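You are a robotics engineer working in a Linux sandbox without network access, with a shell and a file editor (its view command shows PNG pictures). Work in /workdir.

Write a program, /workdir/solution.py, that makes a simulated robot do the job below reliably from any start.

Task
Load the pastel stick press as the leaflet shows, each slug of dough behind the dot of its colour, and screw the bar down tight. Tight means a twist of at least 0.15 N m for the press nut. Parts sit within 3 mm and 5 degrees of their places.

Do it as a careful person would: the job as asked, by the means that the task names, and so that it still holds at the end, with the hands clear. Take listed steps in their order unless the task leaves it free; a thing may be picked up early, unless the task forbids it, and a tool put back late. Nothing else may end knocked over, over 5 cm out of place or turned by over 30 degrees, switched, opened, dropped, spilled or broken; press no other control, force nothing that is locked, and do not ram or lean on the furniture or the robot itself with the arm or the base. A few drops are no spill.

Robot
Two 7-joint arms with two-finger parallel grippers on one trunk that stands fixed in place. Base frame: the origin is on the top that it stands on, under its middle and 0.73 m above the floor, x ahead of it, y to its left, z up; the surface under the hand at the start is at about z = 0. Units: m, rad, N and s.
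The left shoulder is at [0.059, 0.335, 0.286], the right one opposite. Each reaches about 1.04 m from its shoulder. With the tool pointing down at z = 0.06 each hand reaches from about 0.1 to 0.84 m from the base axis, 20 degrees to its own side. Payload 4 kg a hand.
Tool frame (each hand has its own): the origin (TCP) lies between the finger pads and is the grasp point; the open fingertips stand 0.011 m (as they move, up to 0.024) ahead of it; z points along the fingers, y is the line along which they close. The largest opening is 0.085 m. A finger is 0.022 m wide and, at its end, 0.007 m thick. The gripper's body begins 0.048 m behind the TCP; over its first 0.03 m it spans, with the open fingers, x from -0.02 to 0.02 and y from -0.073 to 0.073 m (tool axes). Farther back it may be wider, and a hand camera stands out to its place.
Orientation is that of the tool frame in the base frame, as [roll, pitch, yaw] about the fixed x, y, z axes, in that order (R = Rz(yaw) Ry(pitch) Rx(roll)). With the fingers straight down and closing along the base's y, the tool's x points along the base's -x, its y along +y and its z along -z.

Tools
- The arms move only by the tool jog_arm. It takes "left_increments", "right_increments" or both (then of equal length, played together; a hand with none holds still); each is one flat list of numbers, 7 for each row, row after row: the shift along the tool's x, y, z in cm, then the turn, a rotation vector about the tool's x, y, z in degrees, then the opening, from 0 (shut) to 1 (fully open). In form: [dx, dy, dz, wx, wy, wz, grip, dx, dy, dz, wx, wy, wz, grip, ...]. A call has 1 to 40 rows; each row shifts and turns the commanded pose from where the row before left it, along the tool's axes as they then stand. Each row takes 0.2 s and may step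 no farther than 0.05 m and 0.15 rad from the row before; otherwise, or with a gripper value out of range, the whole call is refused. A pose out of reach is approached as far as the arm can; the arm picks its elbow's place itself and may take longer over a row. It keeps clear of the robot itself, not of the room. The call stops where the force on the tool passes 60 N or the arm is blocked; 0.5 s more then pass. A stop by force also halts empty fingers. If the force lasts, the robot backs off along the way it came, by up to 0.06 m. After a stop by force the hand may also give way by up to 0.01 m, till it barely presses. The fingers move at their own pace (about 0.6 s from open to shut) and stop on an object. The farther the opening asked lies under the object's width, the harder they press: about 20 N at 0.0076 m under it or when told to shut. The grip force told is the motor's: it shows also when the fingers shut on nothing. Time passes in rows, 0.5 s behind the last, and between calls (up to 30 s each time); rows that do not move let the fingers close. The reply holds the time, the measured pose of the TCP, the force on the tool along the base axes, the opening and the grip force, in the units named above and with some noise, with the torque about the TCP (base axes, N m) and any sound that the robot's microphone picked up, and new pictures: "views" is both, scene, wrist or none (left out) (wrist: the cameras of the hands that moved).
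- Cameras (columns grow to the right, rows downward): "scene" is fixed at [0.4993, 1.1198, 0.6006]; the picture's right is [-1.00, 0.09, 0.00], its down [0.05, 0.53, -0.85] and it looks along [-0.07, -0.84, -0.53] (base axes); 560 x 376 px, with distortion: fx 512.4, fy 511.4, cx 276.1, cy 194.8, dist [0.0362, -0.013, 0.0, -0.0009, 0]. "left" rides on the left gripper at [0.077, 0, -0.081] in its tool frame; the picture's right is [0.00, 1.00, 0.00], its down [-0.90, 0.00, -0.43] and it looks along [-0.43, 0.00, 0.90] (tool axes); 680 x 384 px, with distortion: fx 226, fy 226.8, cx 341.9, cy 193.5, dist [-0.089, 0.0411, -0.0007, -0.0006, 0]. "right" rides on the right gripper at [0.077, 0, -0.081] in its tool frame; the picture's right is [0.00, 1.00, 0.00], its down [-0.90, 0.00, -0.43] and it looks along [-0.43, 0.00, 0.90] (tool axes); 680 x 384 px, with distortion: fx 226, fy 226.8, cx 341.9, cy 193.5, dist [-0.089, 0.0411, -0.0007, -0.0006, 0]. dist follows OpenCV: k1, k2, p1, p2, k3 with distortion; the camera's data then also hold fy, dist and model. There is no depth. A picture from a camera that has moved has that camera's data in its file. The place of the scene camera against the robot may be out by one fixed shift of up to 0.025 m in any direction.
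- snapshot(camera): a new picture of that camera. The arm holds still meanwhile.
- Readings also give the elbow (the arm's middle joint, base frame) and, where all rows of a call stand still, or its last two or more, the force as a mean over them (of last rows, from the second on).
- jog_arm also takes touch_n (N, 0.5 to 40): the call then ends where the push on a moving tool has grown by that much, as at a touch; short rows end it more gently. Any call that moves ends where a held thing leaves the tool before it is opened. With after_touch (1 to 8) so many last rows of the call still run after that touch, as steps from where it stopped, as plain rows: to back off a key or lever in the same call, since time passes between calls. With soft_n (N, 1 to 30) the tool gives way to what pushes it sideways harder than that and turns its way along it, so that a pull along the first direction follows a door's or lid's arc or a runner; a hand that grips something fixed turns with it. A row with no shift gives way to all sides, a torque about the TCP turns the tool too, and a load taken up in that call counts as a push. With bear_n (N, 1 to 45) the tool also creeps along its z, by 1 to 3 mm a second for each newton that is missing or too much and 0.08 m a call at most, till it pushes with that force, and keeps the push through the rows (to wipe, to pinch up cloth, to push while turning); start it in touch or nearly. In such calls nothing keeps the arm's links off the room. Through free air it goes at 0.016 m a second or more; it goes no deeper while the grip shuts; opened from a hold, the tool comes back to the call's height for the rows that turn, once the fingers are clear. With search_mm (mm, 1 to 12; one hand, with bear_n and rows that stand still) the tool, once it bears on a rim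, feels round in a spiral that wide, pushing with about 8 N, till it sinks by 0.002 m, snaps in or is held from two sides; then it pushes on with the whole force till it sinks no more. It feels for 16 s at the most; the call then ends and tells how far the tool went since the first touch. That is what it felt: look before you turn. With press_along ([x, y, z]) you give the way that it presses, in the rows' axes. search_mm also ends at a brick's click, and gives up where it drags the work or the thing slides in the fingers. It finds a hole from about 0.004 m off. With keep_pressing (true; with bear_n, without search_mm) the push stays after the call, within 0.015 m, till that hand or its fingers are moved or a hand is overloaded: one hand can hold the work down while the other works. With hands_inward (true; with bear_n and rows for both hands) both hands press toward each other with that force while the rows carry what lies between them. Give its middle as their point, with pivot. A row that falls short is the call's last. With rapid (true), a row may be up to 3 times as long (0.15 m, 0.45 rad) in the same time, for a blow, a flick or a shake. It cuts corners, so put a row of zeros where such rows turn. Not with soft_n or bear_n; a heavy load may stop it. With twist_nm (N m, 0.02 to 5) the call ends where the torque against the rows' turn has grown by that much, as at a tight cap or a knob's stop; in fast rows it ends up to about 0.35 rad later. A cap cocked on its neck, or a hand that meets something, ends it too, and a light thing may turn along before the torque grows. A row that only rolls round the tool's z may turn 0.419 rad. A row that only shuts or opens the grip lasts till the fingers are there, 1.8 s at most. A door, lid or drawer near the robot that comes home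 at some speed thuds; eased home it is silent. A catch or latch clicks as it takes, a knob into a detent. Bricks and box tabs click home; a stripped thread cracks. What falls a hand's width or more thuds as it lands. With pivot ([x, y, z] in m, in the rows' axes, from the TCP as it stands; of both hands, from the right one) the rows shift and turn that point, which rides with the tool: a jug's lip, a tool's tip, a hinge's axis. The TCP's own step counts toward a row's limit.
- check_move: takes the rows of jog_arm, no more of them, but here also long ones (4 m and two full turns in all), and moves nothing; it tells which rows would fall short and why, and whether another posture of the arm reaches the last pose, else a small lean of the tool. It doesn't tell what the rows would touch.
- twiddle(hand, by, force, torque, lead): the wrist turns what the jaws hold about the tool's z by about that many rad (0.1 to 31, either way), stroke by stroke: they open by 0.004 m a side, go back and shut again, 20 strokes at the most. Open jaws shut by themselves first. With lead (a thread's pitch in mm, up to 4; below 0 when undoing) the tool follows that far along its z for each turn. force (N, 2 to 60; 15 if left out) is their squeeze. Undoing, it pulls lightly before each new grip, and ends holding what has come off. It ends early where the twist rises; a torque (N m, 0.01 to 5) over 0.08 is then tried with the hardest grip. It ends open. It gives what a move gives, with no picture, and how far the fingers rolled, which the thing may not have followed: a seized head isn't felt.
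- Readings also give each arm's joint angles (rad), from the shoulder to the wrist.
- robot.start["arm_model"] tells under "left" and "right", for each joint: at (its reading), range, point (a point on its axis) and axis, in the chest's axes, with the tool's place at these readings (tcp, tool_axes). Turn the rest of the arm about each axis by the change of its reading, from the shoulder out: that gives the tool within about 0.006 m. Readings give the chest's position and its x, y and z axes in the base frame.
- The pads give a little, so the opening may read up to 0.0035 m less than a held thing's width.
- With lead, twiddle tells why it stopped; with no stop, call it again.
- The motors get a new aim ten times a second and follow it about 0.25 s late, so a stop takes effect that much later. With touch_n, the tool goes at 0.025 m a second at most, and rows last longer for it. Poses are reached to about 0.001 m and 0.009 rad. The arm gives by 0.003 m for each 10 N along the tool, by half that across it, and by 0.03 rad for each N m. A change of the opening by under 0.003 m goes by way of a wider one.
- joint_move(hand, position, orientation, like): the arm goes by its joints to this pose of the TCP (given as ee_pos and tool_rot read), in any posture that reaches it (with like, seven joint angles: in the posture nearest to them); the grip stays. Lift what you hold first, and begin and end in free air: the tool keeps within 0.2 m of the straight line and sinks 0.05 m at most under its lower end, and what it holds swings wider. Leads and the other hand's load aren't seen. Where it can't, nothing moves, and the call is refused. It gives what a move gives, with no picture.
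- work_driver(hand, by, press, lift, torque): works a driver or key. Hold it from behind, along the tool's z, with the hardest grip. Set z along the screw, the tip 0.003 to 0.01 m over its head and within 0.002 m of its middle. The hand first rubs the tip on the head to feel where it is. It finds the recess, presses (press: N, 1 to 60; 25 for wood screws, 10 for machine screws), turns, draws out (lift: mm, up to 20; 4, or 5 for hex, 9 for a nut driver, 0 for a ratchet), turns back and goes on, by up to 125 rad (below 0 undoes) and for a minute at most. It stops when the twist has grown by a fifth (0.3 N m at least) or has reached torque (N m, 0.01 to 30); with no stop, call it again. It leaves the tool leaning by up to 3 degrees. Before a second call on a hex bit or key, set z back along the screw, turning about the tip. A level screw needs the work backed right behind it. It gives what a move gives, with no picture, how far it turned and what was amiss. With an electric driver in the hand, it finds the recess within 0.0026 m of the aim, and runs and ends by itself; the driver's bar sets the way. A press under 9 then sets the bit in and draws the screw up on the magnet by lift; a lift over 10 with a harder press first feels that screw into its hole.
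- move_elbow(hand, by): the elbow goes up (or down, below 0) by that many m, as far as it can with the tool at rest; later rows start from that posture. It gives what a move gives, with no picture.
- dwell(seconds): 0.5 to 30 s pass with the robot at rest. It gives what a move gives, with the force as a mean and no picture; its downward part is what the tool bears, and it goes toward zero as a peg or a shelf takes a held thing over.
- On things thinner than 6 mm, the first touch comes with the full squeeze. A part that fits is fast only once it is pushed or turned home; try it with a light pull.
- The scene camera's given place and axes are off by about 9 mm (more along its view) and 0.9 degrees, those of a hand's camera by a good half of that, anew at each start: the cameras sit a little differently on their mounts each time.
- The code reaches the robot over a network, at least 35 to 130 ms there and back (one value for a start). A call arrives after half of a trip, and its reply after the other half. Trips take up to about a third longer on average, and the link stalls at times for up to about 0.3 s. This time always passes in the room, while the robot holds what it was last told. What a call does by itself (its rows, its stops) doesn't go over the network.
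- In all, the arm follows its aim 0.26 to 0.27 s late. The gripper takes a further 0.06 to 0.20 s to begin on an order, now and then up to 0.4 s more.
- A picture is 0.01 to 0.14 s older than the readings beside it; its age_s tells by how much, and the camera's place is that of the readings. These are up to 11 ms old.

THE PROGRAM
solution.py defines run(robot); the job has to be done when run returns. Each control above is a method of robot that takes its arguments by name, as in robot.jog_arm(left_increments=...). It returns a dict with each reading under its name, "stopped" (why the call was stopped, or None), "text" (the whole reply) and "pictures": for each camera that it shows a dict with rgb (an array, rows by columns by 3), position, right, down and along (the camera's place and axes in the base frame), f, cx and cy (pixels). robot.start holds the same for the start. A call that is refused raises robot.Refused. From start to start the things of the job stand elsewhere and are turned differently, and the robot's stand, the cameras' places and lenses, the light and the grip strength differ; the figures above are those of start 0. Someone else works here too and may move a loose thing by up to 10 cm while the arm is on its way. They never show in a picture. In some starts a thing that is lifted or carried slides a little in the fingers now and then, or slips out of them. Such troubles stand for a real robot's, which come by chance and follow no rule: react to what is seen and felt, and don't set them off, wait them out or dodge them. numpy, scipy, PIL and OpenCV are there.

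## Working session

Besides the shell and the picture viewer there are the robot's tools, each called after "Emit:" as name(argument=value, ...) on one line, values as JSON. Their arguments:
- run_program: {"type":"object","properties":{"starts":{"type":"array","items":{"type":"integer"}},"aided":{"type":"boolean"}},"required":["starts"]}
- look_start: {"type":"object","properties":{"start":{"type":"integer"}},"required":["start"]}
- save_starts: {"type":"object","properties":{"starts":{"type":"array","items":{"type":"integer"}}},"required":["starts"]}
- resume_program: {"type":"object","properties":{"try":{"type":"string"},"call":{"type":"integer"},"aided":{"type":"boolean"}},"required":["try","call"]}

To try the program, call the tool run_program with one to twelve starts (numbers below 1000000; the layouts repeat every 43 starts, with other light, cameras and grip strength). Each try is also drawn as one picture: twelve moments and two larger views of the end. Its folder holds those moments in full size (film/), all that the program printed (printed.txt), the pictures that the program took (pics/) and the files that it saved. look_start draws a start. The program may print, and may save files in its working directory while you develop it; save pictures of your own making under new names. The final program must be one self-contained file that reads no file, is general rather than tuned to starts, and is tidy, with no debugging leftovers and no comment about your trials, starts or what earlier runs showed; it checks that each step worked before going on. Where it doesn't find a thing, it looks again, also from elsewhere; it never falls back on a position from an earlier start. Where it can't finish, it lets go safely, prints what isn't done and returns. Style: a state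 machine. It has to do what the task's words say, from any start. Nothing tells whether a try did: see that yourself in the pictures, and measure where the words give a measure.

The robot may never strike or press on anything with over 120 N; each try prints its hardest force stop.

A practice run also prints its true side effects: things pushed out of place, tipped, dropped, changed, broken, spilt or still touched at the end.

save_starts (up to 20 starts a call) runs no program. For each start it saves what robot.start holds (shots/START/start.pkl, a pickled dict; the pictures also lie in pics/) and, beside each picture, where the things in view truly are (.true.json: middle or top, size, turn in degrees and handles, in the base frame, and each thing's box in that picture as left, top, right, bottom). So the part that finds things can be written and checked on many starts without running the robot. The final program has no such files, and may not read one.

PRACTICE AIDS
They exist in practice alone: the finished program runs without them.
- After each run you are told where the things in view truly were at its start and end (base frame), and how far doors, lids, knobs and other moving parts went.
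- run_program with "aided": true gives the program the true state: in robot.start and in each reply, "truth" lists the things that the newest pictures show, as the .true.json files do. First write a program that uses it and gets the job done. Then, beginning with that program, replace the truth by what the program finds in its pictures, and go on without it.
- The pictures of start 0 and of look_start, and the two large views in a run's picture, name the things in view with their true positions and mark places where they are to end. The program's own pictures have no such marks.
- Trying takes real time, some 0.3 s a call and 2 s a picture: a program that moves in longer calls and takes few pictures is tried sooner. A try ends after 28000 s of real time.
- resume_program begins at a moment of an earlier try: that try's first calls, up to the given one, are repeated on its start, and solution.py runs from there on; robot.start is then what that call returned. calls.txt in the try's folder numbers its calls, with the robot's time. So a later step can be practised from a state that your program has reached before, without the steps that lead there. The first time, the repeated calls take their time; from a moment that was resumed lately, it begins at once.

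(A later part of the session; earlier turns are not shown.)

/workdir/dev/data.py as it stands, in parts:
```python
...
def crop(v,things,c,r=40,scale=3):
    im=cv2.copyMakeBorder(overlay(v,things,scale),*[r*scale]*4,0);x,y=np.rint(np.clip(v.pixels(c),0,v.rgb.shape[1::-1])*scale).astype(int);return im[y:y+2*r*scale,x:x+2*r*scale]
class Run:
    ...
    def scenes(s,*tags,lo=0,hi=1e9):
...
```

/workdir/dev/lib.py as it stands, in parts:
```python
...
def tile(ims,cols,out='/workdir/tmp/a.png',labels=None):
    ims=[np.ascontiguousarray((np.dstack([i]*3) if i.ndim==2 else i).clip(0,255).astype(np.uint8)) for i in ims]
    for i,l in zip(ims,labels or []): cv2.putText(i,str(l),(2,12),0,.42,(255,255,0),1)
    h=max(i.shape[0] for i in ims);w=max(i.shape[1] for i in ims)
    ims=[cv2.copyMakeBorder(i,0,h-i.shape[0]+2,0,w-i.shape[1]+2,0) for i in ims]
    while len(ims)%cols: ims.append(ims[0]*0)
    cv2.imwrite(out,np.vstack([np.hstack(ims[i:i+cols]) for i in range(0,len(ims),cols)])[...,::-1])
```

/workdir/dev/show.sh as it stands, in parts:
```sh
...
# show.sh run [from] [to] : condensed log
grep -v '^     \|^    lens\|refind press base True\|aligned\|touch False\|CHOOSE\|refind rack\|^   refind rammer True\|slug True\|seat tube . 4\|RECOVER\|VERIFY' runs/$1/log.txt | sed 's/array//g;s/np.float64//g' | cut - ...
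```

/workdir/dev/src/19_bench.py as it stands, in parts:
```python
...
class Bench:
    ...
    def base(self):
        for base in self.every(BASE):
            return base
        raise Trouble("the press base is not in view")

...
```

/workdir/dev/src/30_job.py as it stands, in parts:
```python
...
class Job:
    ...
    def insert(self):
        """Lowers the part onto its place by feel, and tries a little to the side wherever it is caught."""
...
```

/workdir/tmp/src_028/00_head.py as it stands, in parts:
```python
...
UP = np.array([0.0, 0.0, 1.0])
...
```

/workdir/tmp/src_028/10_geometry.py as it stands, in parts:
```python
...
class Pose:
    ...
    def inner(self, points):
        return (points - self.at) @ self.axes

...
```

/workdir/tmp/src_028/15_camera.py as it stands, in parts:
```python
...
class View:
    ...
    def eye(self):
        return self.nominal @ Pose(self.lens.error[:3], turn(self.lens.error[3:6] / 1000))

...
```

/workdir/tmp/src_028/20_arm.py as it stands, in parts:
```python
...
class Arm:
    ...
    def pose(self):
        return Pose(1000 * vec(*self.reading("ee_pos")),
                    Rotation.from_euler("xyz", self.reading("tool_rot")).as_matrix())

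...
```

Emit:
run_program(starts=[90,97,99,101,102,104,106,112], aided=true)

```text
start 90: the program ran to its end; ended at 2640 s after 753 calls; force stops 0; side effects: none; picture: runs/029_start90/film.png
truly, at the start (base frame, m): press base middle [0.392, 0.468, 0.067], turned -135.0 degrees; mould tube middle [0.391, 0.592, 0.03], turned -145.0 degrees; pastel dough slug middle [0.582, 0.651, 0.024], turned -143.0 degrees; rammer middle [0.259, 0.477, 0.022], turned 150.0 degrees; mould tube middle [0.694, 0.526, 0.03], turned 21.0 degrees; pastel dough slug middle [0.493, 0.64, 0.024], turned -143.0 degrees; rammer middle [0.163, 0.137, 0.022], turned -18.0 degrees; mould tube middle [0.728, 0.557, 0.03], turned 87.0 degrees; pastel dough slug middle [0.534, 0.671, 0.024], turned -143.0 degrees; rammer middle [0.384, 0.184, 0.022], turned 132.0 degrees; mould tube middle [0.411, 0.714, 0.03], turned -77.0 degrees; pastel dough slug middle [0.575, 0.703, 0.024], turned -143.0 degrees; rammer middle [0.33, 0.186, 0.022], turned 40.0 degrees; mould tube middle [0.277, 0.596, 0.03], turned -78.0 degrees; pastel dough slug middle [0.541, 0.619, 0.024], turned -143.0 degrees; rammer middle [0.321, 0.099, 0.022], turned -160.0 degrees
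truly, at the end (base frame, m): press base middle [0.392, 0.468, 0.067], turned -135.0 degrees; rammer middle [0.392, 0.469, 0.084], turned 150.0 degrees; rammer middle [0.365, 0.442, 0.084], turned 72.0 degrees; rammer middle [0.419, 0.496, 0.084], turned 132.0 degrees; rammer middle [0.447, 0.522, 0.084], turned 41.0 degrees; rammer middle [0.338, 0.414, 0.084], turned 50.0 degrees; yoke plate middle [0.392, 0.469, 0.051], turned -135.0 degrees; pressure bar middle [0.392, 0.468, 0.113], turned -135.0 degrees; press nut middle [0.471, 0.548, 0.135], turned -23.0 degrees; press nut middle [0.064, 0.367, 0.007], turned -127.0 degrees; stick press leaflet middle [0.682, 0.295, 0.133], turned -140.0 degrees; tube holder middle [0.629, 0.566, 0.007], turned -135.0 degrees
search: no rammer is in view and in reach
insert: the bar has left the fingers
locate: the nut is not where it was seen
search: no nut is in view and in reach
search: no nut is in view and in reach
search: no nut is in view and in reach
search: no nut is in view and in reach
search: no nut is in view and in reach
search: no nut is in view and in reach
search: no nut is in view and in reach
search: no nut is in view and in reach
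search: no nut is in view and in reach
search: no nut is in view and in reach
search: no nut is in view and in reach
search: no nut is in view and in reach
search: no nut is in view and in reach
Not done: nut 2, tightening the nuts

start 97: the program ran to its end; ended at 1401 s after 483 calls; force stops 0; side effects: none; picture: runs/029_start97/film.png
truly, at the start (base frame, m): press base middle [0.298, 0.453, 0.067], turned -50.0 degrees; mould tube middle [0.63, 0.344, 0.03], turned 51.0 degrees; pastel dough slug middle [0.603, 0.606, 0.024], turned -129.0 degrees; rammer middle [0.384, 0.532, 0.022], turned -98.0 degrees; mould tube middle [0.793, 0.462, 0.03], turned 115.0 degrees; pastel dough slug middle [0.519, 0.574, 0.024], turned -129.0 degrees; rammer middle [0.25, 0.3, 0.022], turned -52.0 degrees; mould tube middle [0.406, 0.717, 0.03], turned -141.0 degrees; pastel dough slug middle [0.551, 0.615, 0.024], turned -129.0 degrees; rammer middle [0.491, 0.193, 0.022], turned -146.0 degrees; mould tube middle [0.754, 0.487, 0.03], turned -104.0 degrees; pastel dough slug middle [0.584, 0.655, 0.024], turned -129.0 degrees; rammer middle [0.215, 0.324, 0.022], turned -21.0 degrees; mould tube middle [0.478, 0.629, 0.03], turned 44.0 degrees; pastel dough slug middle [0.571, 0.566, 0.024], turned -129.0 degrees; rammer middle [0.158, 0.456, 0.022], turned -91.0 degrees
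truly, at the end (base frame, m): press base middle [0.297, 0.453, 0.067], turned -50.0 degrees; mould tube middle [0.297, 0.453, 0.046], turned 47.0 degrees; pastel dough slug middle [0.248, 0.511, 0.042], turned -129.0 degrees; rammer middle [0.249, 0.512, 0.084], turned -103.0 degrees; mould tube middle [0.346, 0.395, 0.046], turned 65.0 degrees; pastel dough slug middle [0.273, 0.482, 0.042], turned -123.0 degrees; rammer middle [0.322, 0.425, 0.084], turned -72.0 degrees; mould tube middle [0.248, 0.511, 0.046], turned -176.0 degrees; pastel dough slug middle [0.298, 0.454, 0.042], turned -124.0 degrees; rammer middle [0.273, 0.482, 0.084], turned -136.0 degrees; mould tube middle [0.322, 0.424, 0.046], turned 75.0 degrees; pastel dough slug middle [0.323, 0.424, 0.042], turned -122.0 degrees; rammer middle [0.346, 0.396, 0.084], turned -70.0 degrees; mould tube middle [0.273, 0.482, 0.046], turned 39.0 degrees; pastel dough slug middle [0.346, 0.395, 0.042], turned -127.0 degrees; rammer middle [0.297, 0.453, 0.084], turned 144.0 degrees
The press is loaded and both nuts are tight.

start 99: the program ran to its end; ended at 1995 s after 591 calls; force stops 0; side effects: none; picture: runs/029_start99/film.png
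truly, at the start (base frame, m): press base middle [0.496, 0.426, 0.067], turned -137.0 degrees; mould tube middle [0.519, 0.65, 0.03], turned -20.0 degrees; pastel dough slug middle [0.678, 0.605, 0.024], turned -145.0 degrees; rammer middle [0.274, 0.181, 0.022], turned -178.0 degrees; mould tube middle [0.825, 0.484, 0.03], turned -3.0 degrees; pastel dough slug middle [0.588, 0.597, 0.024], turned -145.0 degrees; rammer middle [0.508, 0.183, 0.022], turned -139.0 degrees; mould tube middle [0.74, 0.407, 0.03], turned 113.0 degrees; pastel dough slug middle [0.631, 0.627, 0.024], turned -145.0 degrees; rammer middle [0.304, 0.306, 0.022], turned -173.0 degrees; mould tube middle [0.458, 0.533, 0.03], turned -56.0 degrees; pastel dough slug middle [0.673, 0.657, 0.024], turned -145.0 degrees; rammer middle [0.461, 0.089, 0.022], turned 166.0 degrees; mould tube middle [0.597, 0.721, 0.03], turned -36.0 degrees; pastel dough slug middle [0.636, 0.575, 0.024], turned -145.0 degrees; rammer middle [0.3, 0.133, 0.022], turned 41.0 degrees
truly, at the end (base frame, m): press base middle [0.496, 0.426, 0.067], turned -137.0 degrees; mould tube middle [0.468, 0.4, 0.046], turned -23.0 degrees; pastel dough slug middle [0.552, 0.479, 0.042], turned -161.0 degrees; rammer middle [0.469, 0.401, 0.084], turned 180.0 degrees; mould tube middle [0.441, 0.374, 0.046], turned -113.0 degrees; pastel dough slug middle [0.524, 0.451, 0.042], turned -162.0 degrees; rammer middle [0.551, 0.478, 0.084], turned -141.0 degrees; mould tube middle [0.523, 0.452, 0.046], turned 114.0 degrees; pastel dough slug middle [0.496, 0.426, 0.042], turned -164.0 degrees; rammer middle [0.441, 0.374, 0.084], turned -129.0 degrees; mould tube middle [0.496, 0.426, 0.046], turned -58.0 degrees; rammer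 middle [0.495, 0.426, 0.084], turned 179.0 degrees; mould tube middle [0.551, 0.479, 0.046], turned -143.0 degrees; pastel dough slug middle [0.441, 0.374, 0.042], turned -164.0 degrees; rammer middle [0.523, 0.452, 0.084], turned 25.0 degrees; yoke plate middle [0.496, 0.427, 0.051], turned -137.0 degrees
screw: nut 1 has not come tight
screw: nut 1 has not come tight
screw: nut 1 has not come tight
screw: nut 1 has not come tight
The press is loaded and both nuts are tight.

start 101: the program ran to its end; ended at 1428 s after 486 calls; force stops 0; side effects: none; picture: runs/029_start101/film.png
truly, at the start (base frame, m): press base middle [0.539, -0.464, 0.067], turned 137.0 degrees; mould tube middle [0.873, -0.489, 0.03], turned -47.0 degrees; pastel dough slug middle [0.722, -0.659, 0.024], turned 133.0 degrees; rammer middle [0.224, -0.246, 0.022], turned -66.0 degrees; mould tube middle [0.493, -0.733, 0.03], turned -5.0 degrees; pastel dough slug middle [0.703, -0.571, 0.024], turned 133.0 degrees; rammer middle [0.289, -0.196, 0.022], turned -5.0 degrees; mould tube middle [0.553, -0.741, 0.03], turned 135.0 degrees; pastel dough slug middle [0.739, -0.609, 0.024], turned 133.0 degrees; rammer middle [0.594, -0.253, 0.022], turned -24.0 degrees; mould tube middle [0.607, -0.814, 0.03], turned 166.0 degrees; pastel dough slug middle [0.774, -0.647, 0.024], turned 133.0 degrees; rammer middle [0.547, -0.164, 0.022], turned 162.0 degrees; mould tube middle [0.645, -0.381, 0.03], turned 97.0 degrees; pastel dough slug middle [0.687, -0.621, 0.024], turned 133.0 degrees; rammer middle [0.683, -0.332, 0.022], turned -79.0 degrees
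truly, at the end (base frame, m): press base middle [0.539, -0.464, 0.067], turned 137.0 degrees; mould tube middle [0.484, -0.412, 0.046], turned 100.0 degrees; pastel dough slug middle [0.594, -0.517, 0.042], turned 122.0 degrees; rammer middle [0.483, -0.413, 0.084], turned -125.0 degrees; mould tube middle [0.595, -0.517, 0.046], turned 120.0 degrees; pastel dough slug middle [0.568, -0.49, 0.042], turned 131.0 degrees; rammer middle [0.512, -0.438, 0.084], turned -3.0 degrees; mould tube middle [0.539, -0.464, 0.046], turned 137.0 degrees; pastel dough slug middle [0.539, -0.465, 0.042], turned 127.0 degrees; rammer middle [0.567, -0.49, 0.084], turned -22.0 degrees; mould tube middle [0.511, -0.438, 0.046], turned -163.0 degrees; pastel dough slug middle [0.511, -0.439, 0.042], turned 159.0 degrees; rammer middle [0.539, -0.464, 0.084], turned 163.0 degrees; mould tube middle [0.567, -0.49, 0.046], turned 98.0 degrees; pastel dough slug middle [0.484, -0.412, 0.042], turned 101.0 degrees; rammer middle [0.595, -0.516, 0.084], turned -77.0 degrees
The press is loaded and both nuts are tight.

start 102: the program ran to its end; ended at 1393 s after 466 calls; force stops 0; side effects: none; picture: runs/029_start102/film.png
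truly, at the start (base frame, m): press base middle [0.488, -0.228, 0.067], turned 40.0 degrees; mould tube middle [0.59, -0.344, 0.03], turned -14.0 degrees; pastel dough slug middle [0.58, -0.52, 0.024], turned 135.0 degrees; rammer middle [0.449, -0.137, 0.022], turned 110.0 degrees; mould tube middle [0.498, -0.655, 0.03], turned 174.0 degrees; pastel dough slug middle [0.557, -0.433, 0.024], turned 135.0 degrees; rammer middle [0.273, -0.496, 0.022], turned -84.0 degrees; mould tube middle [0.421, -0.604, 0.03], turned 43.0 degrees; pastel dough slug middle [0.594, -0.469, 0.024], turned 135.0 degrees; rammer middle [0.057, -0.1, 0.022], turned 105.0 degrees; mould tube middle [0.442, -0.645, 0.03], turned 24.0 degrees; pastel dough slug middle [0.631, -0.506, 0.024], turned 135.0 degrees; rammer middle [0.154, 0.009, 0.022], turned -32.0 degrees; mould tube middle [0.546, -0.324, 0.03], turned 60.0 degrees; pastel dough slug middle [0.543, -0.483, 0.024], turned 135.0 degrees; rammer middle [0.217, -0.119, 0.022], turned 74.0 degrees
truly, at the end (base frame, m): press base middle [0.488, -0.228, 0.067], turned 40.0 degrees; mould tube middle [0.459, -0.252, 0.046], turned -21.0 degrees; pastel dough slug middle [0.429, -0.276, 0.042], turned 131.0 degrees; rammer middle [0.43, -0.277, 0.084], turned 105.0 degrees; mould tube middle [0.488, -0.228, 0.046], turned 169.0 degrees; pastel dough slug middle [0.459, -0.253, 0.042], turned 129.0 degrees; rammer middle [0.489, -0.228, 0.084], turned -89.0 degrees; mould tube middle [0.517, -0.203, 0.046], turned 10.0 degrees; pastel dough slug middle [0.488, -0.228, 0.042], turned 130.0 degrees; rammer middle [0.545, -0.179, 0.084], turned 131.0 degrees; mould tube middle [0.546, -0.179, 0.046], turned 17.0 degrees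; pastel dough slug middle [0.517, -0.203, 0.042], turned 131.0 degrees; rammer middle [0.459, -0.253, 0.084], turned -37.0 degrees; mould tube middle [0.43, -0.276, 0.046], turned -32.0 degrees; pastel dough slug middle [0.546, -0.178, 0.042], turned 135.0 degrees; rammer middle [0.517, -0.203, 0.084], turned 70.0 degrees
The press is loaded and both nuts are tight.

start 104: the program ran to its end; ended at 1533 s after 521 calls; force stops 0; side effects: none; picture: runs/029_start104/film.png
truly, at the start (base frame, m): press base middle [0.493, 0.508, 0.067], turned -130.0 degrees; mould tube middle [0.863, 0.516, 0.03], turned -37.0 degrees; pastel dough slug middle [0.686, 0.663, 0.024], turned -139.0 degrees; rammer middle [0.281, 0.262, 0.022], turned -82.0 degrees; mould tube middle [0.746, 0.493, 0.03], turned 123.0 degrees; pastel dough slug middle [0.597, 0.647, 0.024], turned -139.0 degrees; rammer middle [0.494, 0.267, 0.022], turned -23.0 degrees; mould tube middle [0.825, 0.562, 0.03], turned 179.0 degrees; pastel dough slug middle [0.636, 0.681, 0.024], turned -139.0 degrees; rammer middle [0.375, 0.557, 0.022], turned 44.0 degrees; mould tube middle [0.553, 0.702, 0.03], turned 180.0 degrees; pastel dough slug middle [0.676, 0.715, 0.024], turned -139.0 degrees; rammer middle [0.33, 0.382, 0.022], turned -128.0 degrees; mould tube middle [0.682, 0.58, 0.034], turned -135.0 degrees; pastel dough slug middle [0.646, 0.629, 0.024], turned -139.0 degrees; rammer middle [0.438, 0.162, 0.022], turned -55.0 degrees
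truly, at the end (base frame, m): press base middle [0.493, 0.508, 0.067], turned -131.0 degrees; pastel dough slug middle [0.542, 0.566, 0.042], turned -107.0 degrees; rammer middle [0.444, 0.451, 0.084], turned -47.0 degrees; mould tube middle [0.493, 0.509, 0.046], turned 144.0 degrees; pastel dough slug middle [0.518, 0.538, 0.042], turned -113.0 degrees; rammer middle [0.518, 0.538, 0.084], turned -19.0 degrees; pastel dough slug middle [0.493, 0.508, 0.042], turned -140.0 degrees; rammer middle [0.542, 0.566, 0.084], turned 48.0 degrees; mould tube middle [0.543, 0.566, 0.046], turned 65.0 degrees; rammer middle [0.469, 0.481, 0.084], turned -122.0 degrees; mould tube middle [0.518, 0.538, 0.046], turned -130.0 degrees; rammer middle [0.493, 0.509, 0.084], turned 144.0 degrees; yoke plate middle [0.494, 0.509, 0.051], turned -130.0 degrees; pressure bar middle [0.493, 0.509, 0.112], turned 49.0 degrees; press nut middle [0.566, 0.593, 0.126], turned 98.0 degrees; press nut middle [0.42, 0.423, 0.127], turned 121.0 degrees
The press is loaded and both nuts are tight.

start 106: the program ran to its end; ended at 1422 s after 465 calls; force stops 0; side effects: none; picture: runs/029_start106/film.png
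truly, at the start (base frame, m): press base middle [0.473, 0.482, 0.067], turned -136.0 degrees; mould tube middle [0.402, 0.542, 0.03], turned 58.0 degrees; pastel dough slug middle [0.67, 0.639, 0.024], turned -136.0 degrees; rammer middle [0.19, 0.293, 0.022], turned 22.0 degrees; mould tube middle [0.62, 0.351, 0.03], turned -128.0 degrees; pastel dough slug middle [0.582, 0.618, 0.024], turned -136.0 degrees; rammer middle [0.673, 0.412, 0.022], turned 133.0 degrees; mould tube middle [0.708, 0.446, 0.03], turned 142.0 degrees; pastel dough slug middle [0.619, 0.654, 0.024], turned -136.0 degrees; rammer middle [0.307, 0.396, 0.022], turned 130.0 degrees; mould tube middle [0.436, 0.664, 0.03], turned -11.0 degrees; pastel dough slug middle [0.656, 0.69, 0.024], turned -136.0 degrees; rammer middle [0.271, 0.132, 0.022], turned -120.0 degrees; mould tube middle [0.496, 0.628, 0.03], turned -160.0 degrees; pastel dough slug middle [0.632, 0.603, 0.024], turned -136.0 degrees; rammer middle [0.461, 0.237, 0.022], turned -141.0 degrees
truly, at the end (base frame, m): press base middle [0.473, 0.482, 0.067], turned -136.0 degrees; mould tube middle [0.501, 0.508, 0.046], turned 58.0 degrees; pastel dough slug middle [0.529, 0.535, 0.042], turned -139.0 degrees; rammer middle [0.419, 0.43, 0.084], turned 82.0 degrees; mould tube middle [0.446, 0.456, 0.046], turned -128.0 degrees; pastel dough slug middle [0.501, 0.509, 0.042], turned -109.0 degrees; rammer middle [0.528, 0.535, 0.084], turned 131.0 degrees; mould tube middle [0.474, 0.482, 0.046], turned 142.0 degrees; pastel dough slug middle [0.474, 0.482, 0.042], turned -136.0 degrees; rammer middle [0.446, 0.456, 0.084], turned 129.0 degrees; mould tube middle [0.528, 0.535, 0.046], turned -131.0 degrees; pastel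 dough slug middle [0.447, 0.455, 0.042], turned -134.0 degrees; rammer middle [0.474, 0.482, 0.084], turned -121.0 degrees; mould tube middle [0.419, 0.429, 0.046], turned -175.0 degrees; pastel dough slug middle [0.418, 0.429, 0.042], turned -138.0 degrees; rammer middle [0.501, 0.509, 0.084], turned -143.0 degrees
The press is loaded and both nuts are tight.

start 112: the program ran to its end; ended at 1422 s after 494 calls; force stops 0; side effects: none; picture: runs/029_start112/film.png
truly, at the start (base frame, m): press base middle [0.607, -0.338, 0.067], turned -125.0 degrees; mould tube middle [0.462, -0.656, 0.03], turned 39.0 degrees; pastel dough slug middle [0.687, -0.621, 0.024], turned 129.0 degrees; rammer middle [0.443, -0.318, 0.022], turned -112.0 degrees; mould tube middle [0.716, -0.387, 0.03], turned 108.0 degrees; pastel dough slug middle [0.673, -0.531, 0.024], turned 129.0 degrees; rammer middle [0.271, -0.429, 0.022], turned 58.0 degrees; mould tube middle [0.553, -0.717, 0.03], turned -132.0 degrees; pastel dough slug middle [0.706, -0.571, 0.024], turned 129.0 degrees; rammer middle [0.494, -0.26, 0.022], turned -104.0 degrees; mould tube middle [0.5, -0.839, 0.03], turned 103.0 degrees; pastel dough slug middle [0.739, -0.611, 0.024], turned 129.0 degrees; rammer middle [0.306, -0.25, 0.022], turned 90.0 degrees; mould tube middle [0.727, -0.49, 0.03], turned 175.0 degrees; pastel dough slug middle [0.654, -0.58, 0.024], turned 129.0 degrees; rammer middle [0.39, -0.302, 0.022], turned -162.0 degrees
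truly, at the end (base frame, m): press base middle [0.607, -0.338, 0.067], turned -125.0 degrees; mould tube middle [0.607, -0.338, 0.046], turned 34.0 degrees; pastel dough slug middle [0.651, -0.274, 0.042], turned 139.0 degrees; rammer middle [0.629, -0.307, 0.084], turned -103.0 degrees; mould tube middle [0.651, -0.275, 0.046], turned 121.0 degrees; pastel dough slug middle [0.629, -0.307, 0.042], turned 140.0 degrees; rammer middle [0.564, -0.4, 0.084], turned 97.0 degrees; mould tube middle [0.629, -0.307, 0.046], turned -139.0 degrees; pastel dough slug middle [0.607, -0.338, 0.042], turned 141.0 degrees; rammer middle [0.65, -0.275, 0.084], turned -110.0 degrees; mould tube middle [0.586, -0.369, 0.046], turned 90.0 degrees; pastel dough slug middle [0.585, -0.369, 0.042], turned 162.0 degrees; rammer middle [0.586, -0.369, 0.084], turned 101.0 degrees; mould tube middle [0.564, -0.4, 0.046], turned 169.0 degrees; pastel dough slug middle [0.564, -0.4, 0.042], turned 135.0 degrees; rammer middle [0.607, -0.338, 0.084], turned -167.0 degrees
The press is loaded and both nuts are tight.
```

```bash
cd /workdir; grep -n -A400 "SCREW" runs/029_start99/log.txt | grep -v "refind press\|touch False\|CHOOSE" | sed 's/array//g;s/np.float64//g' | cut -c1-170 | head -90; grep -n -i "nut" runs/029_start90/log.txt | sed 's/array//g;s/np.float64//g' | cut -c1-150 | head -50
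```

```text
342:[357 854s r701] SCREW 
344-   seat nut 2 2 0.62 [112.2   0.4 127.2]
346-  [364 twiddle] ['fingers rolled: 4.398', 'strokes: 2']
347-   twiddle ((4.400000000000004), 0.27, 1.25) (4.398, False) [414.4 349.4 153.8] [-0.609, 0.419, -0.73, 2.018, 0.377, 0.836, 1.81]
349-  [369 twiddle] ['fingers rolled: 4.398', 'strokes: 2']
350-   twiddle ((4.400000000000004), 0.27, 1.25) (4.398, False) [414.2 349.3 152.7] [-0.541, 0.398, -0.634, 2.021, 0.321, 0.819, 1.868]
352-  [374 twiddle] ['fingers rolled: 4.398', 'strokes: 2']
353-   twiddle ((4.400000000000004), 0.27, 1.25) (4.398, False) [414.4 349.5 152.1] [-0.517, 0.391, -0.6, 2.023, 0.304, 0.813, 1.88]
355-  [379 twiddle] ['fingers rolled: 4.398', 'strokes: 2']
356-   twiddle ((4.400000000000004), 0.27, 1.25) (4.398, False) [414.1 349.  151.2] [-0.51, 0.391, -0.593, 2.025, 0.302, 0.81, 1.888]
358-  [384 twiddle] ['fingers rolled: 4.398', 'strokes: 2']
359-   twiddle ((4.400000000000004), 0.27, 1.25) (4.398, False) [414.2 349.1 150.1] [-0.51, 0.393, -0.592, 2.025, 0.302, 0.806, 1.888]
361-  [389 twiddle] ['fingers rolled: 4.398', 'strokes: 2']
362-   twiddle ((4.400000000000004), 0.27, 1.25) (4.398, False) [413.7 348.6 149.4] [-0.51, 0.393, -0.59, 2.03, 0.302, 0.799, 1.885]
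364-  [394 twiddle] ['fingers rolled: 4.154', 'strokes: 2']
365-   twiddle ((4.157343575665111), 0.27, 1.25) (4.154, False) [414.  348.5 148.4] [-0.464, 0.384, -0.532, 2.03, 0.272, 0.794, 1.676]
367-   seat nut 2 2 0.65 [111.9   0.1 121.2]
369:[398 1041s r862] SCREW 
371-   seat nut 1 2 0.67 [-112.1    0.8  127.3]
373-  [403 twiddle] ['fingers rolled: 4.398', 'strokes: 2']
374-   twiddle ((4.400000000000004), 0.27, 1.25) (4.398, False) [577.  502.9 154.4] [-0.597, 0.747, -0.501, 1.36, 0.37, 1.124, 1.93]
376-  [408 twiddle] ['fingers rolled: 4.398', 'strokes: 2']
377-   twiddle ((4.400000000000004), 0.27, 1.25) (4.398, False) [577.  502.7 153.6] [-0.586, 0.744, -0.482, 1.361, 0.356, 1.121, 1.929]
379-  [413 twiddle] ['fingers rolled: 4.398', 'strokes: 2']
380-   twiddle ((4.400000000000004), 0.27, 1.25) (4.398, False) [577.2 503.1 152.7] [-0.593, 0.75, -0.499, 1.36, 0.374, 1.124, 1.925]
382-  [418 twiddle] ['fingers rolled: 4.398', 'strokes: 2']
383-   twiddle ((4.400000000000004), 0.27, 1.25) (4.398, False) [577.  502.7 151.5] [-0.586, 0.75, -0.485, 1.358, 0.363, 1.122, 1.93]
385-  [423 twiddle] ['fingers rolled: 4.398', 'strokes: 2']
386-   twiddle ((4.400000000000004), 0.27, 1.25) (4.398, False) [577.  502.7 151. ] [-0.595, 0.752, -0.501, 1.363, 0.377, 1.119, 1.92]
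388-  [428 twiddle] ['fingers rolled: 4.398', 'strokes: 2']
389-   twiddle ((4.400000000000004), 0.27, 1.25) (4.398, False) [577.  503.3 150.1] [-0.59, 0.754, -0.489, 1.358, 0.363, 1.121, 1.927]
391-  [433 twiddle] ['fingers rolled: 4.398', 'strokes: 2']
392-   twiddle ((4.400000000000004), 0.27, 1.25) (4.398, False) [577.  502.8 149. ] [-0.599, 0.754, -0.506, 1.367, 0.379, 1.114, 1.92]
394-  [438 twiddle] ['fingers rolled: 4.398', 'strokes: 2']
395-   twiddle ((4.400000000000004), 0.27, 1.25) (4.398, False) [577.  502.9 148.8] [-0.593, 0.752, -0.49, 1.367, 0.365, 1.108, 1.925]
397-  [443 twiddle] ['fingers rolled: 4.398', 'strokes: 2']
398-   twiddle ((4.400000000000004), 0.27, 1.25) (4.398, False) [577.  503.  148.4] [-0.6, 0.754, -0.504, 1.37, 0.379, 1.108, 1.916]
400-  [448 twiddle] ['fingers rolled: 1.152', 'strokes: 2', 'stopped: the twist at the wrist rose to the torque asked for']
401-   twiddle ((4.400000000000004), 0.27, 1.25) (1.152, True) [576.9 503.2 147. ] [-0.091, 0.714, 0.408, 1.395, -0.29, 1.089, -1.229]
403-   seat nut 1 2 0.67 [-112.4    1.1  119.4]
405:[452 1298s r1092] SCREW 
407-   seat nut 2 2 0.67 [112.    0.2 121.2]
409-  [457 twiddle] ['fingers rolled: 2.775', 'strokes: 3', 'stopped: it turns too hard, or the strokes slip, at about 0.15 N m']
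410-   twiddle ((4.400000000000004), 0.27, 1.25) (2.775, False) [414.4 349.3 147.6] [-0.417, 0.377, -0.461, 2.03, 0.229, 0.787, 0.846]
412-  [462 twiddle] ['fingers rolled: 3.56', 'strokes: 3', 'stopped: the twist at the wrist rose to the torque asked for']
413-   twiddle ((4.400000000000004), 0.27, 1.25) (3.56, True) [414.5 348.9 147.4] [-0.379, 0.368, -0.419, 2.033, 0.216, 0.78, 0.714]
415-   seat nut 2 2 0.65 [111.7   0.4 119.8]
417:[466 1375s r1170] SCREW 
419-   seat nut 1 2 0.67 [-112.4    0.6  120.1]
421-  [471 twiddle] ['fingers rolled: 4.398', 'strokes: 2']
422-   twiddle ((4.400000000000004), 0.27, 1.25) (4.398, False) [577.1 503.  146.5] [-0.583, 0.754, -0.476, 1.365, 0.363, 1.11, 1.925]
424-  [476 twiddle] ['fingers rolled: 4.398', 'strokes: 2']
425-   twiddle ((4.400000000000004), 0.27, 1.25) (4.398, False) [576.8 502.4 146.2] [-0.581, 0.752, -0.468, 1.368, 0.347, 1.105, 1.934]
427-  [481 twiddle] ['fingers rolled: 4.398', 'strokes: 2']
428-   twiddle ((4.400000000000004), 0.27, 1.25) (4.398, False) [577.1 502.5 145.2] [-0.588, 0.757, -0.487, 1.368, 0.372, 1.107, 1.916]
430-  [486 twiddle] ['fingers rolled: 0.698', 'strokes: 2']
431-   twiddle ((0.7041883907613068), 0.27, 1.25) (0.698, False) [577.1 503.4 144.4] [-0.087, 0.724, 0.431, 1.389, -0.319, 1.101, -1.271]
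433-   seat nut 1 2 0.65 [-112.3    0.4  120. ]
434-!!! [490] screw None: nut 1 has not come tight
435-[490 1499s r1291] RECOVER 
437:[491 1500s r1291] SCREW 
439-   seat nut 1 2 0.67 [-112.4    0.7  120.2]
441-  [496 twiddle] ['fingers rolled: 4.398', 'strokes: 2']
442-   twiddle ((4.400000000000004), 0.27, 1.25) (4.398, False) [577.2 503.4 147.4] [-0.581, 0.75, -0.469, 1.367, 0.354, 1.105, 1.927]
444-  [501 twiddle] ['fingers rolled: 4.398', 'strokes: 3']
445-   twiddle ((4.400000000000004), 0.27, 1.25) (4.398, False) [577.7 502.7 145.9] [-0.585, 0.761, -0.487, 1.36, 0.375, 1.115, 1.909]
447-  [506 twiddle] ['fingers rolled: 4.398', 'strokes: 2']
448-   twiddle ((4.400000000000004), 0.27, 1.25) (4.398, False) [576.8 501.6 145.3] [-0.585, 0.75, -0.475, 1.375, 0.356, 1.094, 1.925]
450-  [511 twiddle] ['fingers rolled: 2.321', 'strokes: 2']
451-   twiddle ((2.3196513762299675), 0.27, 1.25) (2.321, False) [577.4 502.8 144.6] [-0.304, 0.702, 0.031, 1.379, -0.017, 1.065, 0.129]
453-   seat nut 1 2 0.68 [-112.2    0.7  119.6]
454-!!! [515] screw None: nut 1 has not come tight
455-[515 1622s r1409] RECOVER 
457:[516 1623s r1410] SCREW 
459-   seat nut 1 2 0.67 [-112.3    0.5  120.2]
461-  [521 twiddle] ['fingers rolled: 4.398', 'strokes: 2']
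462-   twiddle ((4.400000000000004), 0.27, 1.25) (4.398, False) [577.  502.5 147. ] [-0.579, 0.749, -0.468, 1.37, 0.353, 1.101, 1.927]
464-  [526 twiddle] ['fingers rolled: 4.398', 'strokes: 2']
465-   twiddle ((4.400000000000004), 0.27, 1.25) (4.398, False) [577.5 504.6 146.2] [-0.581, 0.754, -0.471, 1.367, 0.36, 1.105, 1.939]
467-  [531 twiddle] ['fingers rolled: 4.398', 'strokes: 2']
468-   twiddle ((4.400000000000004), 0.27, 1.25) (4.398, False) [576.5 502.9 145.6] [-0.583, 0.752, -0.469, 1.37, 0.353, 1.101, 1.929]
470-  [536 twiddle] ['fingers rolled: 1.484', 'strokes: 3']
471-   twiddle ((1.4873218287185643), 0.27, 1.25) (1.484, False) [577.6 504.3 144.9] [-0.185, 0.705, 0.25, 1.384, -0.18, 1.073, -0.592]
473-   seat nut 1 2 0.68 [-112.2    0.5  120.3]
474-!!! [540] screw None: nut 1 has not come tight
475-[540 1746s r1533] RECOVER 
477:[541 1747s r1534] SCREW 
479-   seat nut 1 2 0.67 [-112.2    0.5  120.2]
481-  [546 twiddle] ['fingers rolled: 4.398', 'strokes: 3']
482-   twiddle ((4.400000000000004), 0.27, 1.25) (4.398, False) [577.2 503.4 147.4] [-0.583, 0.749, -0.466, 1.368, 0.346, 1.101, 1.918]
15:     nut [141.6 392.6   7. ] 0.81  
16:     nut [349.8 622.8   7. ] 0.65  
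42:     nut [141.6 392.6   7. ] 0.81  
43:     nut [349.8 622.8   7. ] 0.65  
60:   refind nut True [350.  620.8   7. ] 0.77 
108:   refind nut True [350.1 621.    7. ] 0.77 
327:     nut [140.7 392.8   7. ] 0.79  
328:     nut [349.9 620.1   7. ] 0.7  
368:     nut [141.6 392.3   7. ] 0.8  
369:     nut [349.7 619.3   7. ] 0.7  
387:[407 1126s r882] LOCATE nut 1
388:   refind nut True [349.6 620.5   7. ] 0.7 
390:[410 1136s r888] PICK nut 1
393:[416 1146s r893] INSERT nut 1
398:[421 1157s r902] VERIFY nut 1
400:   seat nut 1 2 0.67 [-111.9   -0.5  128.1]
402:[423 1163s r906] LOCATE nut 2
403:   refind nut True [141.2 392.8   7. ] 0.8 
405:[426 1173s r912] PICK nut 2
407:[428 1178s r915] LOCATE nut 2
408:   refind nut False [141.2 392.8   7. ] 0.8 
409:!!! [431] locate nut 2: the nut is not where it was seen
410:[431 1186s r922] RECOVER nut 2
411:[432 1190s r923] INSPECT nut 2
413:   seat nut 1 4 0.59 [-111.9    0.3  127.7]
414:   seat nut 2 4 False False
415:[439 1215s r936] SURVEY nut 2
422:     nut [613.5 582.5  16.8] 0.27 [0.1 0.1 1. ] 
425:[452 1264s r978] SEARCH nut 2
426:   refind nut False [613.5 582.5  16.8] 0.0 
427:!!! [456] search nut 2: no nut is in view and in reach
428:[456 1299s r996] RECOVER nut 2
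429:[457 1304s r997] INSPECT nut 2
431:   seat nut 1 4 0.59 [-112.     0.2  127.9]
432:   seat nut 2 4 False False
433:[463 1326s r1009] SURVEY nut 2
440:     nut [474. 559. 127.] 0.29  
443:[480 1382s r1059] SEARCH nut 2
444:   refind nut False [474. 559. 127.] 0.0 
445:!!! [485] search nut 2: no nut is in view and in reach
446:[485 1424s r1080] RECOVER nut 2
447:[485 1424s r1080] INSPECT nut 2
449:   seat nut 1 4 0.6 [-111.9    0.3  127.8]
450:   seat nut 2 4 False False
451:[489 1445s r1091] SURVEY nut 2
458:     nut [651.  621.   13.8] 0.31  
461:[504 1498s r1137] SEARCH nut 2
462:   refind nut True [648.9 622.1  19. ] 0.25 
463:!!! [508] search nut 2: no nut is in view and in reach
464:[508 1534s r1156] RECOVER nut 2
```

View /workdir/runs/029_start90/film.png

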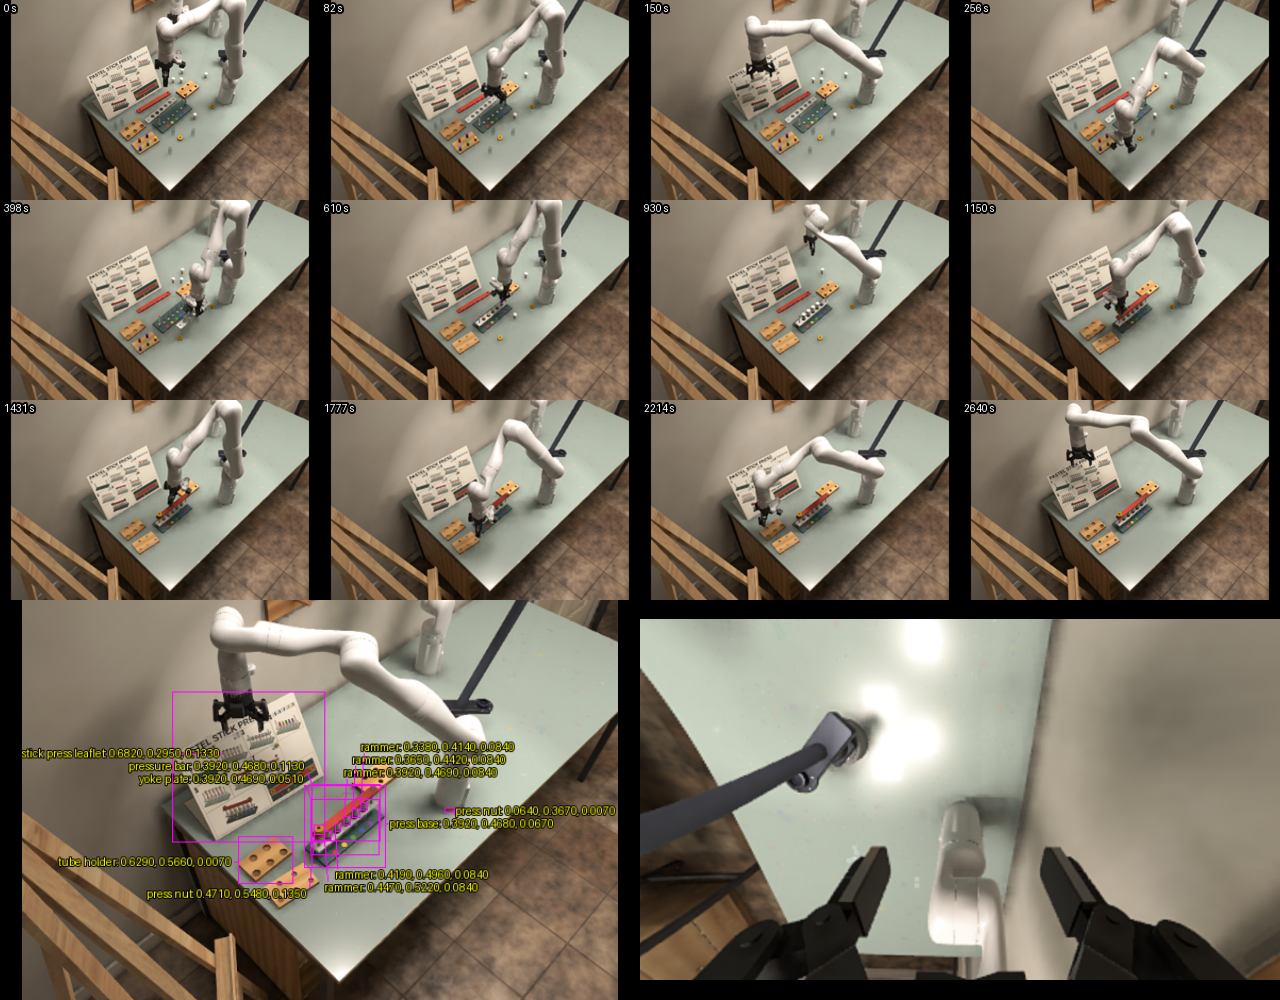

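```bash
cd /workdir; sed -n '482,540p' runs/029_start99/log.txt | grep -v "refind press\|touch False\|CHOOSE" | sed 's/array//g;s/np.float64//g' | cut -c1-170; grep -i -c crack runs/029_start99/log.txt; cat > tmp/q.py <<'E'
import sys;sys.path.insert(0,'dev');from data import *
R=Run('029_start99');last=None
for i,(n,kw,r) in enumerate(R.R):
    if i<440: continue
    if n=='twiddle': print(i,'tw',r.get('fingers rolled'),r['left_ft_torque'],r['left_force'],r['left_finger_gap'],r['left_finger_force'],round(r['clock']-R.R[i-1][2]['clock'],1),r['stopped'])
    elif r.get('truth'):
        s=[(t['centre'],t['yaw']) for t in r['truth'] if 'nut' in t['name'] or 'bar' in t['name']]
        if s!=last: print(i,s)
        last=s
print(R.R[471][2]['text'])
E
python3 tmp/q.py; grep -h "twiddle\]" runs/02[469]*/log.txt | grep stopped | sed 's/.*strokes: //' | sort | uniq -c
```

```text
   twiddle ((4.400000000000004), 0.27, 1.25) (4.398, False) [577.2 503.4 147.4] [-0.583, 0.749, -0.466, 1.368, 0.346, 1.101, 1.918]
  [551 twiddle] ['fingers rolled: 4.398', 'strokes: 2']
   twiddle ((4.400000000000004), 0.27, 1.25) (4.398, False) [577.2 503.  146.2] [-0.59, 0.757, -0.49, 1.365, 0.372, 1.11, 1.918]
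  [556 twiddle] ['fingers rolled: 4.398', 'strokes: 2']
   twiddle ((4.400000000000004), 0.27, 1.25) (4.398, False) [577.2 502.8 145.9] [-0.581, 0.752, -0.469, 1.368, 0.353, 1.101, 1.934]
  [561 twiddle] ['fingers rolled: 3.334', 'strokes: 2']
   twiddle ((3.3305071719901265), 0.27, 1.25) (3.334, False) [578.3 502.8 144.5] [-0.447, 0.717, -0.222, 1.372, 0.169, 1.072, 0.997]
   seat nut 1 2 0.67 [-112.4    0.6  120.1]
!!! [565] screw None: nut 1 has not come tight
[565 1871s r1650] RECOVER 
[566 1872s r1650] SCREW 
   seat nut 1 2 0.68 [-112.2    0.6  120.8]
  [571 twiddle] ['fingers rolled: 4.398', 'strokes: 2']
   twiddle ((4.400000000000004), 0.27, 1.25) (4.398, False) [577.1 503.2 147.2] [-0.583, 0.75, -0.469, 1.367, 0.347, 1.105, 1.941]
  [576 twiddle] ['fingers rolled: 4.398', 'strokes: 2']
   twiddle ((4.400000000000004), 0.27, 1.25) (4.398, False) [577.3 503.7 146.9] [-0.59, 0.754, -0.487, 1.368, 0.37, 1.105, 1.916]
  [581 twiddle] ['fingers rolled: 4.398', 'strokes: 2']
   twiddle ((4.400000000000004), 0.27, 1.25) (4.398, False) [577.2 502.6 146.3] [-0.586, 0.754, -0.48, 1.365, 0.358, 1.108, 1.929]
  [586 twiddle] ['fingers rolled: 0.75', 'strokes: 2', 'stopped: the twist at the wrist rose to the torque asked for']
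   twiddle ((4.1721424027739475), 0.27, 1.25) (0.75, True) [577.3 503.4 145.1] [-0.096, 0.721, 0.412, 1.386, -0.302, 1.1, -1.175]
   seat nut 1 2 0.67 [-112.2    1.1  119.7]
[590 1993s r1762] RETIRE 
END 591 1995.1 1762
0
440 []
443 tw 4.398 [0.01, 0.01, 0.03] [-0.6, -0.4, 0.4] 0.045 0.0 11.0 None
448 tw 1.152 [0.01, 0.0, 0.02] [0.4, 0.1, 0.0] 0.0474 0.1 16.1 the twist at the wrist rose to the torque asked for
457 tw 2.775 [0.03, -0.04, 0.0] [1.1, -0.1, 0.1] 0.0461 0.0 19.3 it turns too hard, or the strokes slip, at about 0.15 N m
462 tw 3.56 [0.02, 0.03, 0.0] [-0.8, 0.0, 0.1] 0.0452 0.0 23.1 the twist at the wrist rose to the torque asked for
471 tw 4.398 [-0.01, 0.04, -0.02] [0.8, 0.3, -0.2] 0.044 0.1 15.4 None
476 tw 4.398 [0.0, 0.0, -0.01] [0.1, 0.4, 0.7] 0.0439 0.1 15.5 None
481 tw 4.398 [0.01, -0.01, 0.0] [-0.9, 0.7, -0.2] 0.0447 0.0 15.4 None
486 tw 0.698 [-0.03, -0.01, 0.01] [0.6, 0.2, -0.5] 0.0438 0.0 13.4 None
496 tw 4.398 [-0.03, 0.0, -0.03] [0.4, -0.8, 0.8] 0.044 0.1 14.6 None
501 tw 4.398 [-0.02, 0.01, 0.0] [-1.3, -0.6, 0.1] 0.044 0.0 19.8 None
506 tw 4.398 [-0.01, -0.01, 0.0] [-0.3, -0.1, -0.2] 0.0436 0.0 15.4 None
511 tw 2.321 [-0.03, -0.02, -0.03] [-0.1, 0.1, -0.1] 0.0438 0.1 10.4 None
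521 tw 4.398 [0.02, 0.01, 0.03] [0.1, 0.0, -0.7] 0.0442 0.0 15.4 None
526 tw 4.398 [-0.01, 0.0, -0.02] [0.1, -0.1, -0.5] 0.0448 0.0 15.4 None
531 tw 4.398 [-0.01, 0.0, 0.05] [0.2, -0.6, 0.0] 0.0448 0.0 15.5 None
536 tw 1.484 [-0.02, -0.01, 0.01] [-0.2, 0.4, 0.6] 0.0442 0.1 15.1 None
546 tw 4.398 [0.0, -0.02, -0.03] [-0.2, 0.1, -0.7] 0.044 0.1 21.1 None
551 tw 4.398 [0.0, -0.03, -0.04] [0.2, -0.3, -0.1] 0.0439 0.0 13.5 None
556 tw 4.398 [0.02, -0.01, -0.01] [1.1, -0.7, 0.4] 0.0448 0.0 15.4 None
561 tw 3.334 [0.0, 0.0, -0.01] [0.1, 0.3, 0.1] 0.0444 0.1 12.2 None
571 tw 4.398 [0.0, 0.01, 0.01] [-0.2, -0.4, 0.2] 0.0446 0.1 14.4 None
576 tw 4.398 [-0.01, -0.02, -0.01] [0.1, -0.4, -0.2] 0.044 0.0 14.7 None
581 tw 4.398 [-0.02, 0.0, 0.0] [0.5, 0.5, -0.2] 0.0439 0.1 14.4 None
586 tw 0.75 [0.03, 0.0, 0.01] [0.4, -0.7, -0.2] 0.0443 0.0 14.4 the twist at the wrist rose to the torque asked for
clock: 1404.8
left_ee_pos: [0.5771, 0.503, 0.1465]
left_tool_rot: [3.138, 0.003, -1.871]
left_force: [0.8, 0.3, -0.2]
left_mean force: [-0.18, 0.19, 0.13]
left_ft_torque: [-0.01, 0.04, -0.02]
left_finger_gap: 0.044
left_finger_force: 0.1
left_joint angles: [-0.583, 0.754, -0.476, 1.365, 0.363, 1.11, 1.925]
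left_elbow: [0.2967, 0.4946, 0.5939]
right_ee_pos: [0.1917, -0.1791, 0.4195]
right_tool_rot: [3.14, -0.002, 0.857]
right_force: [-0.4, 0.2, 0.4]
right_mean force: [0.03, -0.08, 0.15]
right_ft_torque: [-0.03, 0.01, -0.02]
right_finger_gap: 0.0852
right_finger_force: 0.1
right_joint angles: [0.862, -0.271, 0.009, 1.721, 0.003, 1.689, 0.003]
right_elbow: [-0.0093, -0.4211, 0.6913]
chest position: [0.0002, -0.0, 0.2858]
chest axes: [[1.0, 0.0, 0.0], [0.0, 1.0, 0.0], [0.0, 0.0, 1.0]]
fingers rolled: 4.398
strokes: 2
     36 2', 'stopped: the twist at the wrist rose to the torque asked for']
      1 3', 'stopped: it turns too hard, or the strokes slip, at about 0.15 N m']
      1 3', 'stopped: it turns too hard, or the strokes slip, at about 0.17 N m']
     25 3', 'stopped: the twist at the wrist rose to the torque asked for']
      1 5', 'stopped: the twist at the wrist rose to the torque asked for']
```

```bash
cd /workdir; cat > tmp/q.py <<'E'
import sys;sys.path.insert(0,'dev');from data import *
R=Run('029_start99')
ims=[];lab=[]
for o in R.scenes('sits',lo=440):
    if o.bench.base.pose.inner(o.part.middle)[0]<0:
        v=min(o.views,key=lambda v:v.eye.at[0]);ims.append(crop(v,[],o.part.middle-UP*8,32,4));lab.append(v.n)
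tile(ims,5,labels=lab)
for n in ['029_start99','029_start104','029_start97']:
    R=Run(n);print(n,[(round(r['clock']-R.R[i-1][2]['clock'],1),round(1000*r['left_finger_gap'],1)) for i,(k,kw,r) in enumerate(R.R) if k=='twiddle'])
    print('hold',[r['left_finger_force'] for k,kw,r in R.R if 0.025<r['left_finger_gap']<0.031][-8:])
E
python3 tmp/q.py; cat dev/nuts.sh; sh dev/nuts.sh 029
```

```text
029_start99 [(10.9, 44.0), (10.9, 47.2), (10.9, 45.3), (10.9, 47.4), (11.2, 45.4), (11.0, 47.2), (10.6, 45.5), (10.9, 44.1), (11.0, 46.8), (10.9, 46.1), (10.9, 47.4), (10.9, 45.1), (10.9, 47.2), (10.9, 45.4), (10.9, 47.2), (11.0, 45.0), (16.1, 47.4), (19.3, 46.1), (23.1, 45.2), (15.4, 44.0), (15.5, 43.9), (15.4, 44.7), (13.4, 43.8), (14.6, 44.0), (19.8, 44.0), (15.4, 43.6), (10.4, 43.8), (15.4, 44.2), (15.4, 44.8), (15.5, 44.8), (15.1, 44.2), (21.1, 44.0), (13.5, 43.9), (15.4, 44.8), (12.2, 44.4), (14.4, 44.6), (14.7, 44.0), (14.4, 43.9), (14.4, 44.3)]
hold [19.3, 19.6, 18.7, 20.7, 20.0, 20.7, 21.5, 19.9]
029_start104 [(10.9, 46.0), (10.9, 46.0), (11.0, 44.9), (10.9, 46.0), (10.9, 44.7), (10.9, 45.9), (11.2, 44.8), (8.0, 45.7), (10.9, 44.0), (10.9, 45.2), (10.9, 46.1), (10.9, 46.1), (10.6, 45.0), (10.9, 45.9), (10.9, 44.9), (10.9, 46.3), (11.0, 44.7), (19.9, 46.0), (18.8, 43.7), (19.9, 45.9), (15.3, 45.8)]
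hold [26.4, 26.7, 26.4, 26.9, 26.8, 26.3, 26.8, 25.8]
029_start97 [(10.9, 45.6), (10.8, 43.5), (10.6, 45.7), (10.9, 44.9), (10.9, 45.5), (10.9, 45.2), (10.9, 45.8), (10.4, 45.0), (10.9, 43.5), (10.9, 45.5), (10.9, 44.9), (10.9, 45.6), (10.9, 45.0), (11.2, 45.9), (10.9, 45.0), (10.8, 45.5), (20.0, 44.8), (22.0, 43.6), (12.9, 45.8)]
hold [41.9, 41.2, 41.6, 41.4, 41.7, 41.8, 41.1, 40.1]
for r in runs/$1*; do grep "seat nut\|   twiddle" $r/log.txt | python3 -c "
import sys,re
o='$r'[9:];t=0
for l in sys.stdin:
    if 'seat' in l:
        o+=(f' r{t:.1f}{k}' if t else '')+' n%s:%s'%(l.split()[2],l.replace(']','').split()[-1]);t=0
    else: m=re.search(r'\((\S+), (True|False)\)',l);t+=float(m[1]);k='T'*(m[2]=='True')
print(o)"; done
start101 n1:127.7 n2:127.9 n2:127.4 r33.9 n2:122.4 n1:129.1 r39.9T n1:119.6 n2:121.3 r1.0T n2:120.2 n1:119.7 r0.4T n1:120.
start102 n1:128.1 n2:127.6 n2:127.6 r33.6 n2:121.2 n1:128.4 r39.2T n1:120.6 n2:121.7 r4.1T n2:120.5 n1:120.3 r0.0T n1:120.6
start104 n1:128.3 n2:127. n2:127.7 r32.6 n2:121.5 n1:127.9 r43.3T n1:119.3 n2:121.2 r4.8T n2:120. n1:119.3 r1.0T n1:119.3
start106 n1:128.1 n2:128.4 n2:128.3 r37.4 n2:120. n1:128.1 r37.8T n1:120.5 n2:120.3 r0.3T n2:120.6 n1:120.5 r0.0T n1:120.5
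start112 n1:128.5 n2:127.4 n2:127.7 r33.5 n2:120.7 n1:128.7 r40.0T n1:119.9 n2:121. r1.1T n2:120.5 n1:119.6 n1:120.2
start90 n1:128.1 n1:127.7 n2:False n1:127.9 n2:False n1:127.8 n2:False n1:127.8 n2:False n1:128. n2:False n1:127.7 n2:False n1:127.7 n2:False n1:127.8 n2:False n1:127.8 n2:False n1:127.8 n2:False n1:127.9 n2:False n1:127.5 n2:False n1:127.8 n2:False
start97 n1:128.4 n2:128.3 n2:127.4 r34.8 n2:121.8 n1:128.4 r39.2T n1:121. n2:120.7 r3.3T n2:120.1 n1:120.6 r0.4T n1:120.3
start99 n1:128. n2:126.7 n2:127.2 r30.5 n2:121.2 n1:127.3 r40.7T n1:119.4 n2:121.2 r6.3T n2:119.8 n1:120.1 r13.9 n1:120. n1:120.2 r15.5 n1:119.6 n1:120.2 r14.7 n1:120.3 n1:120.2 r16.5 n1:120.1 n1:120.8 r13.9T n1:119.7
```

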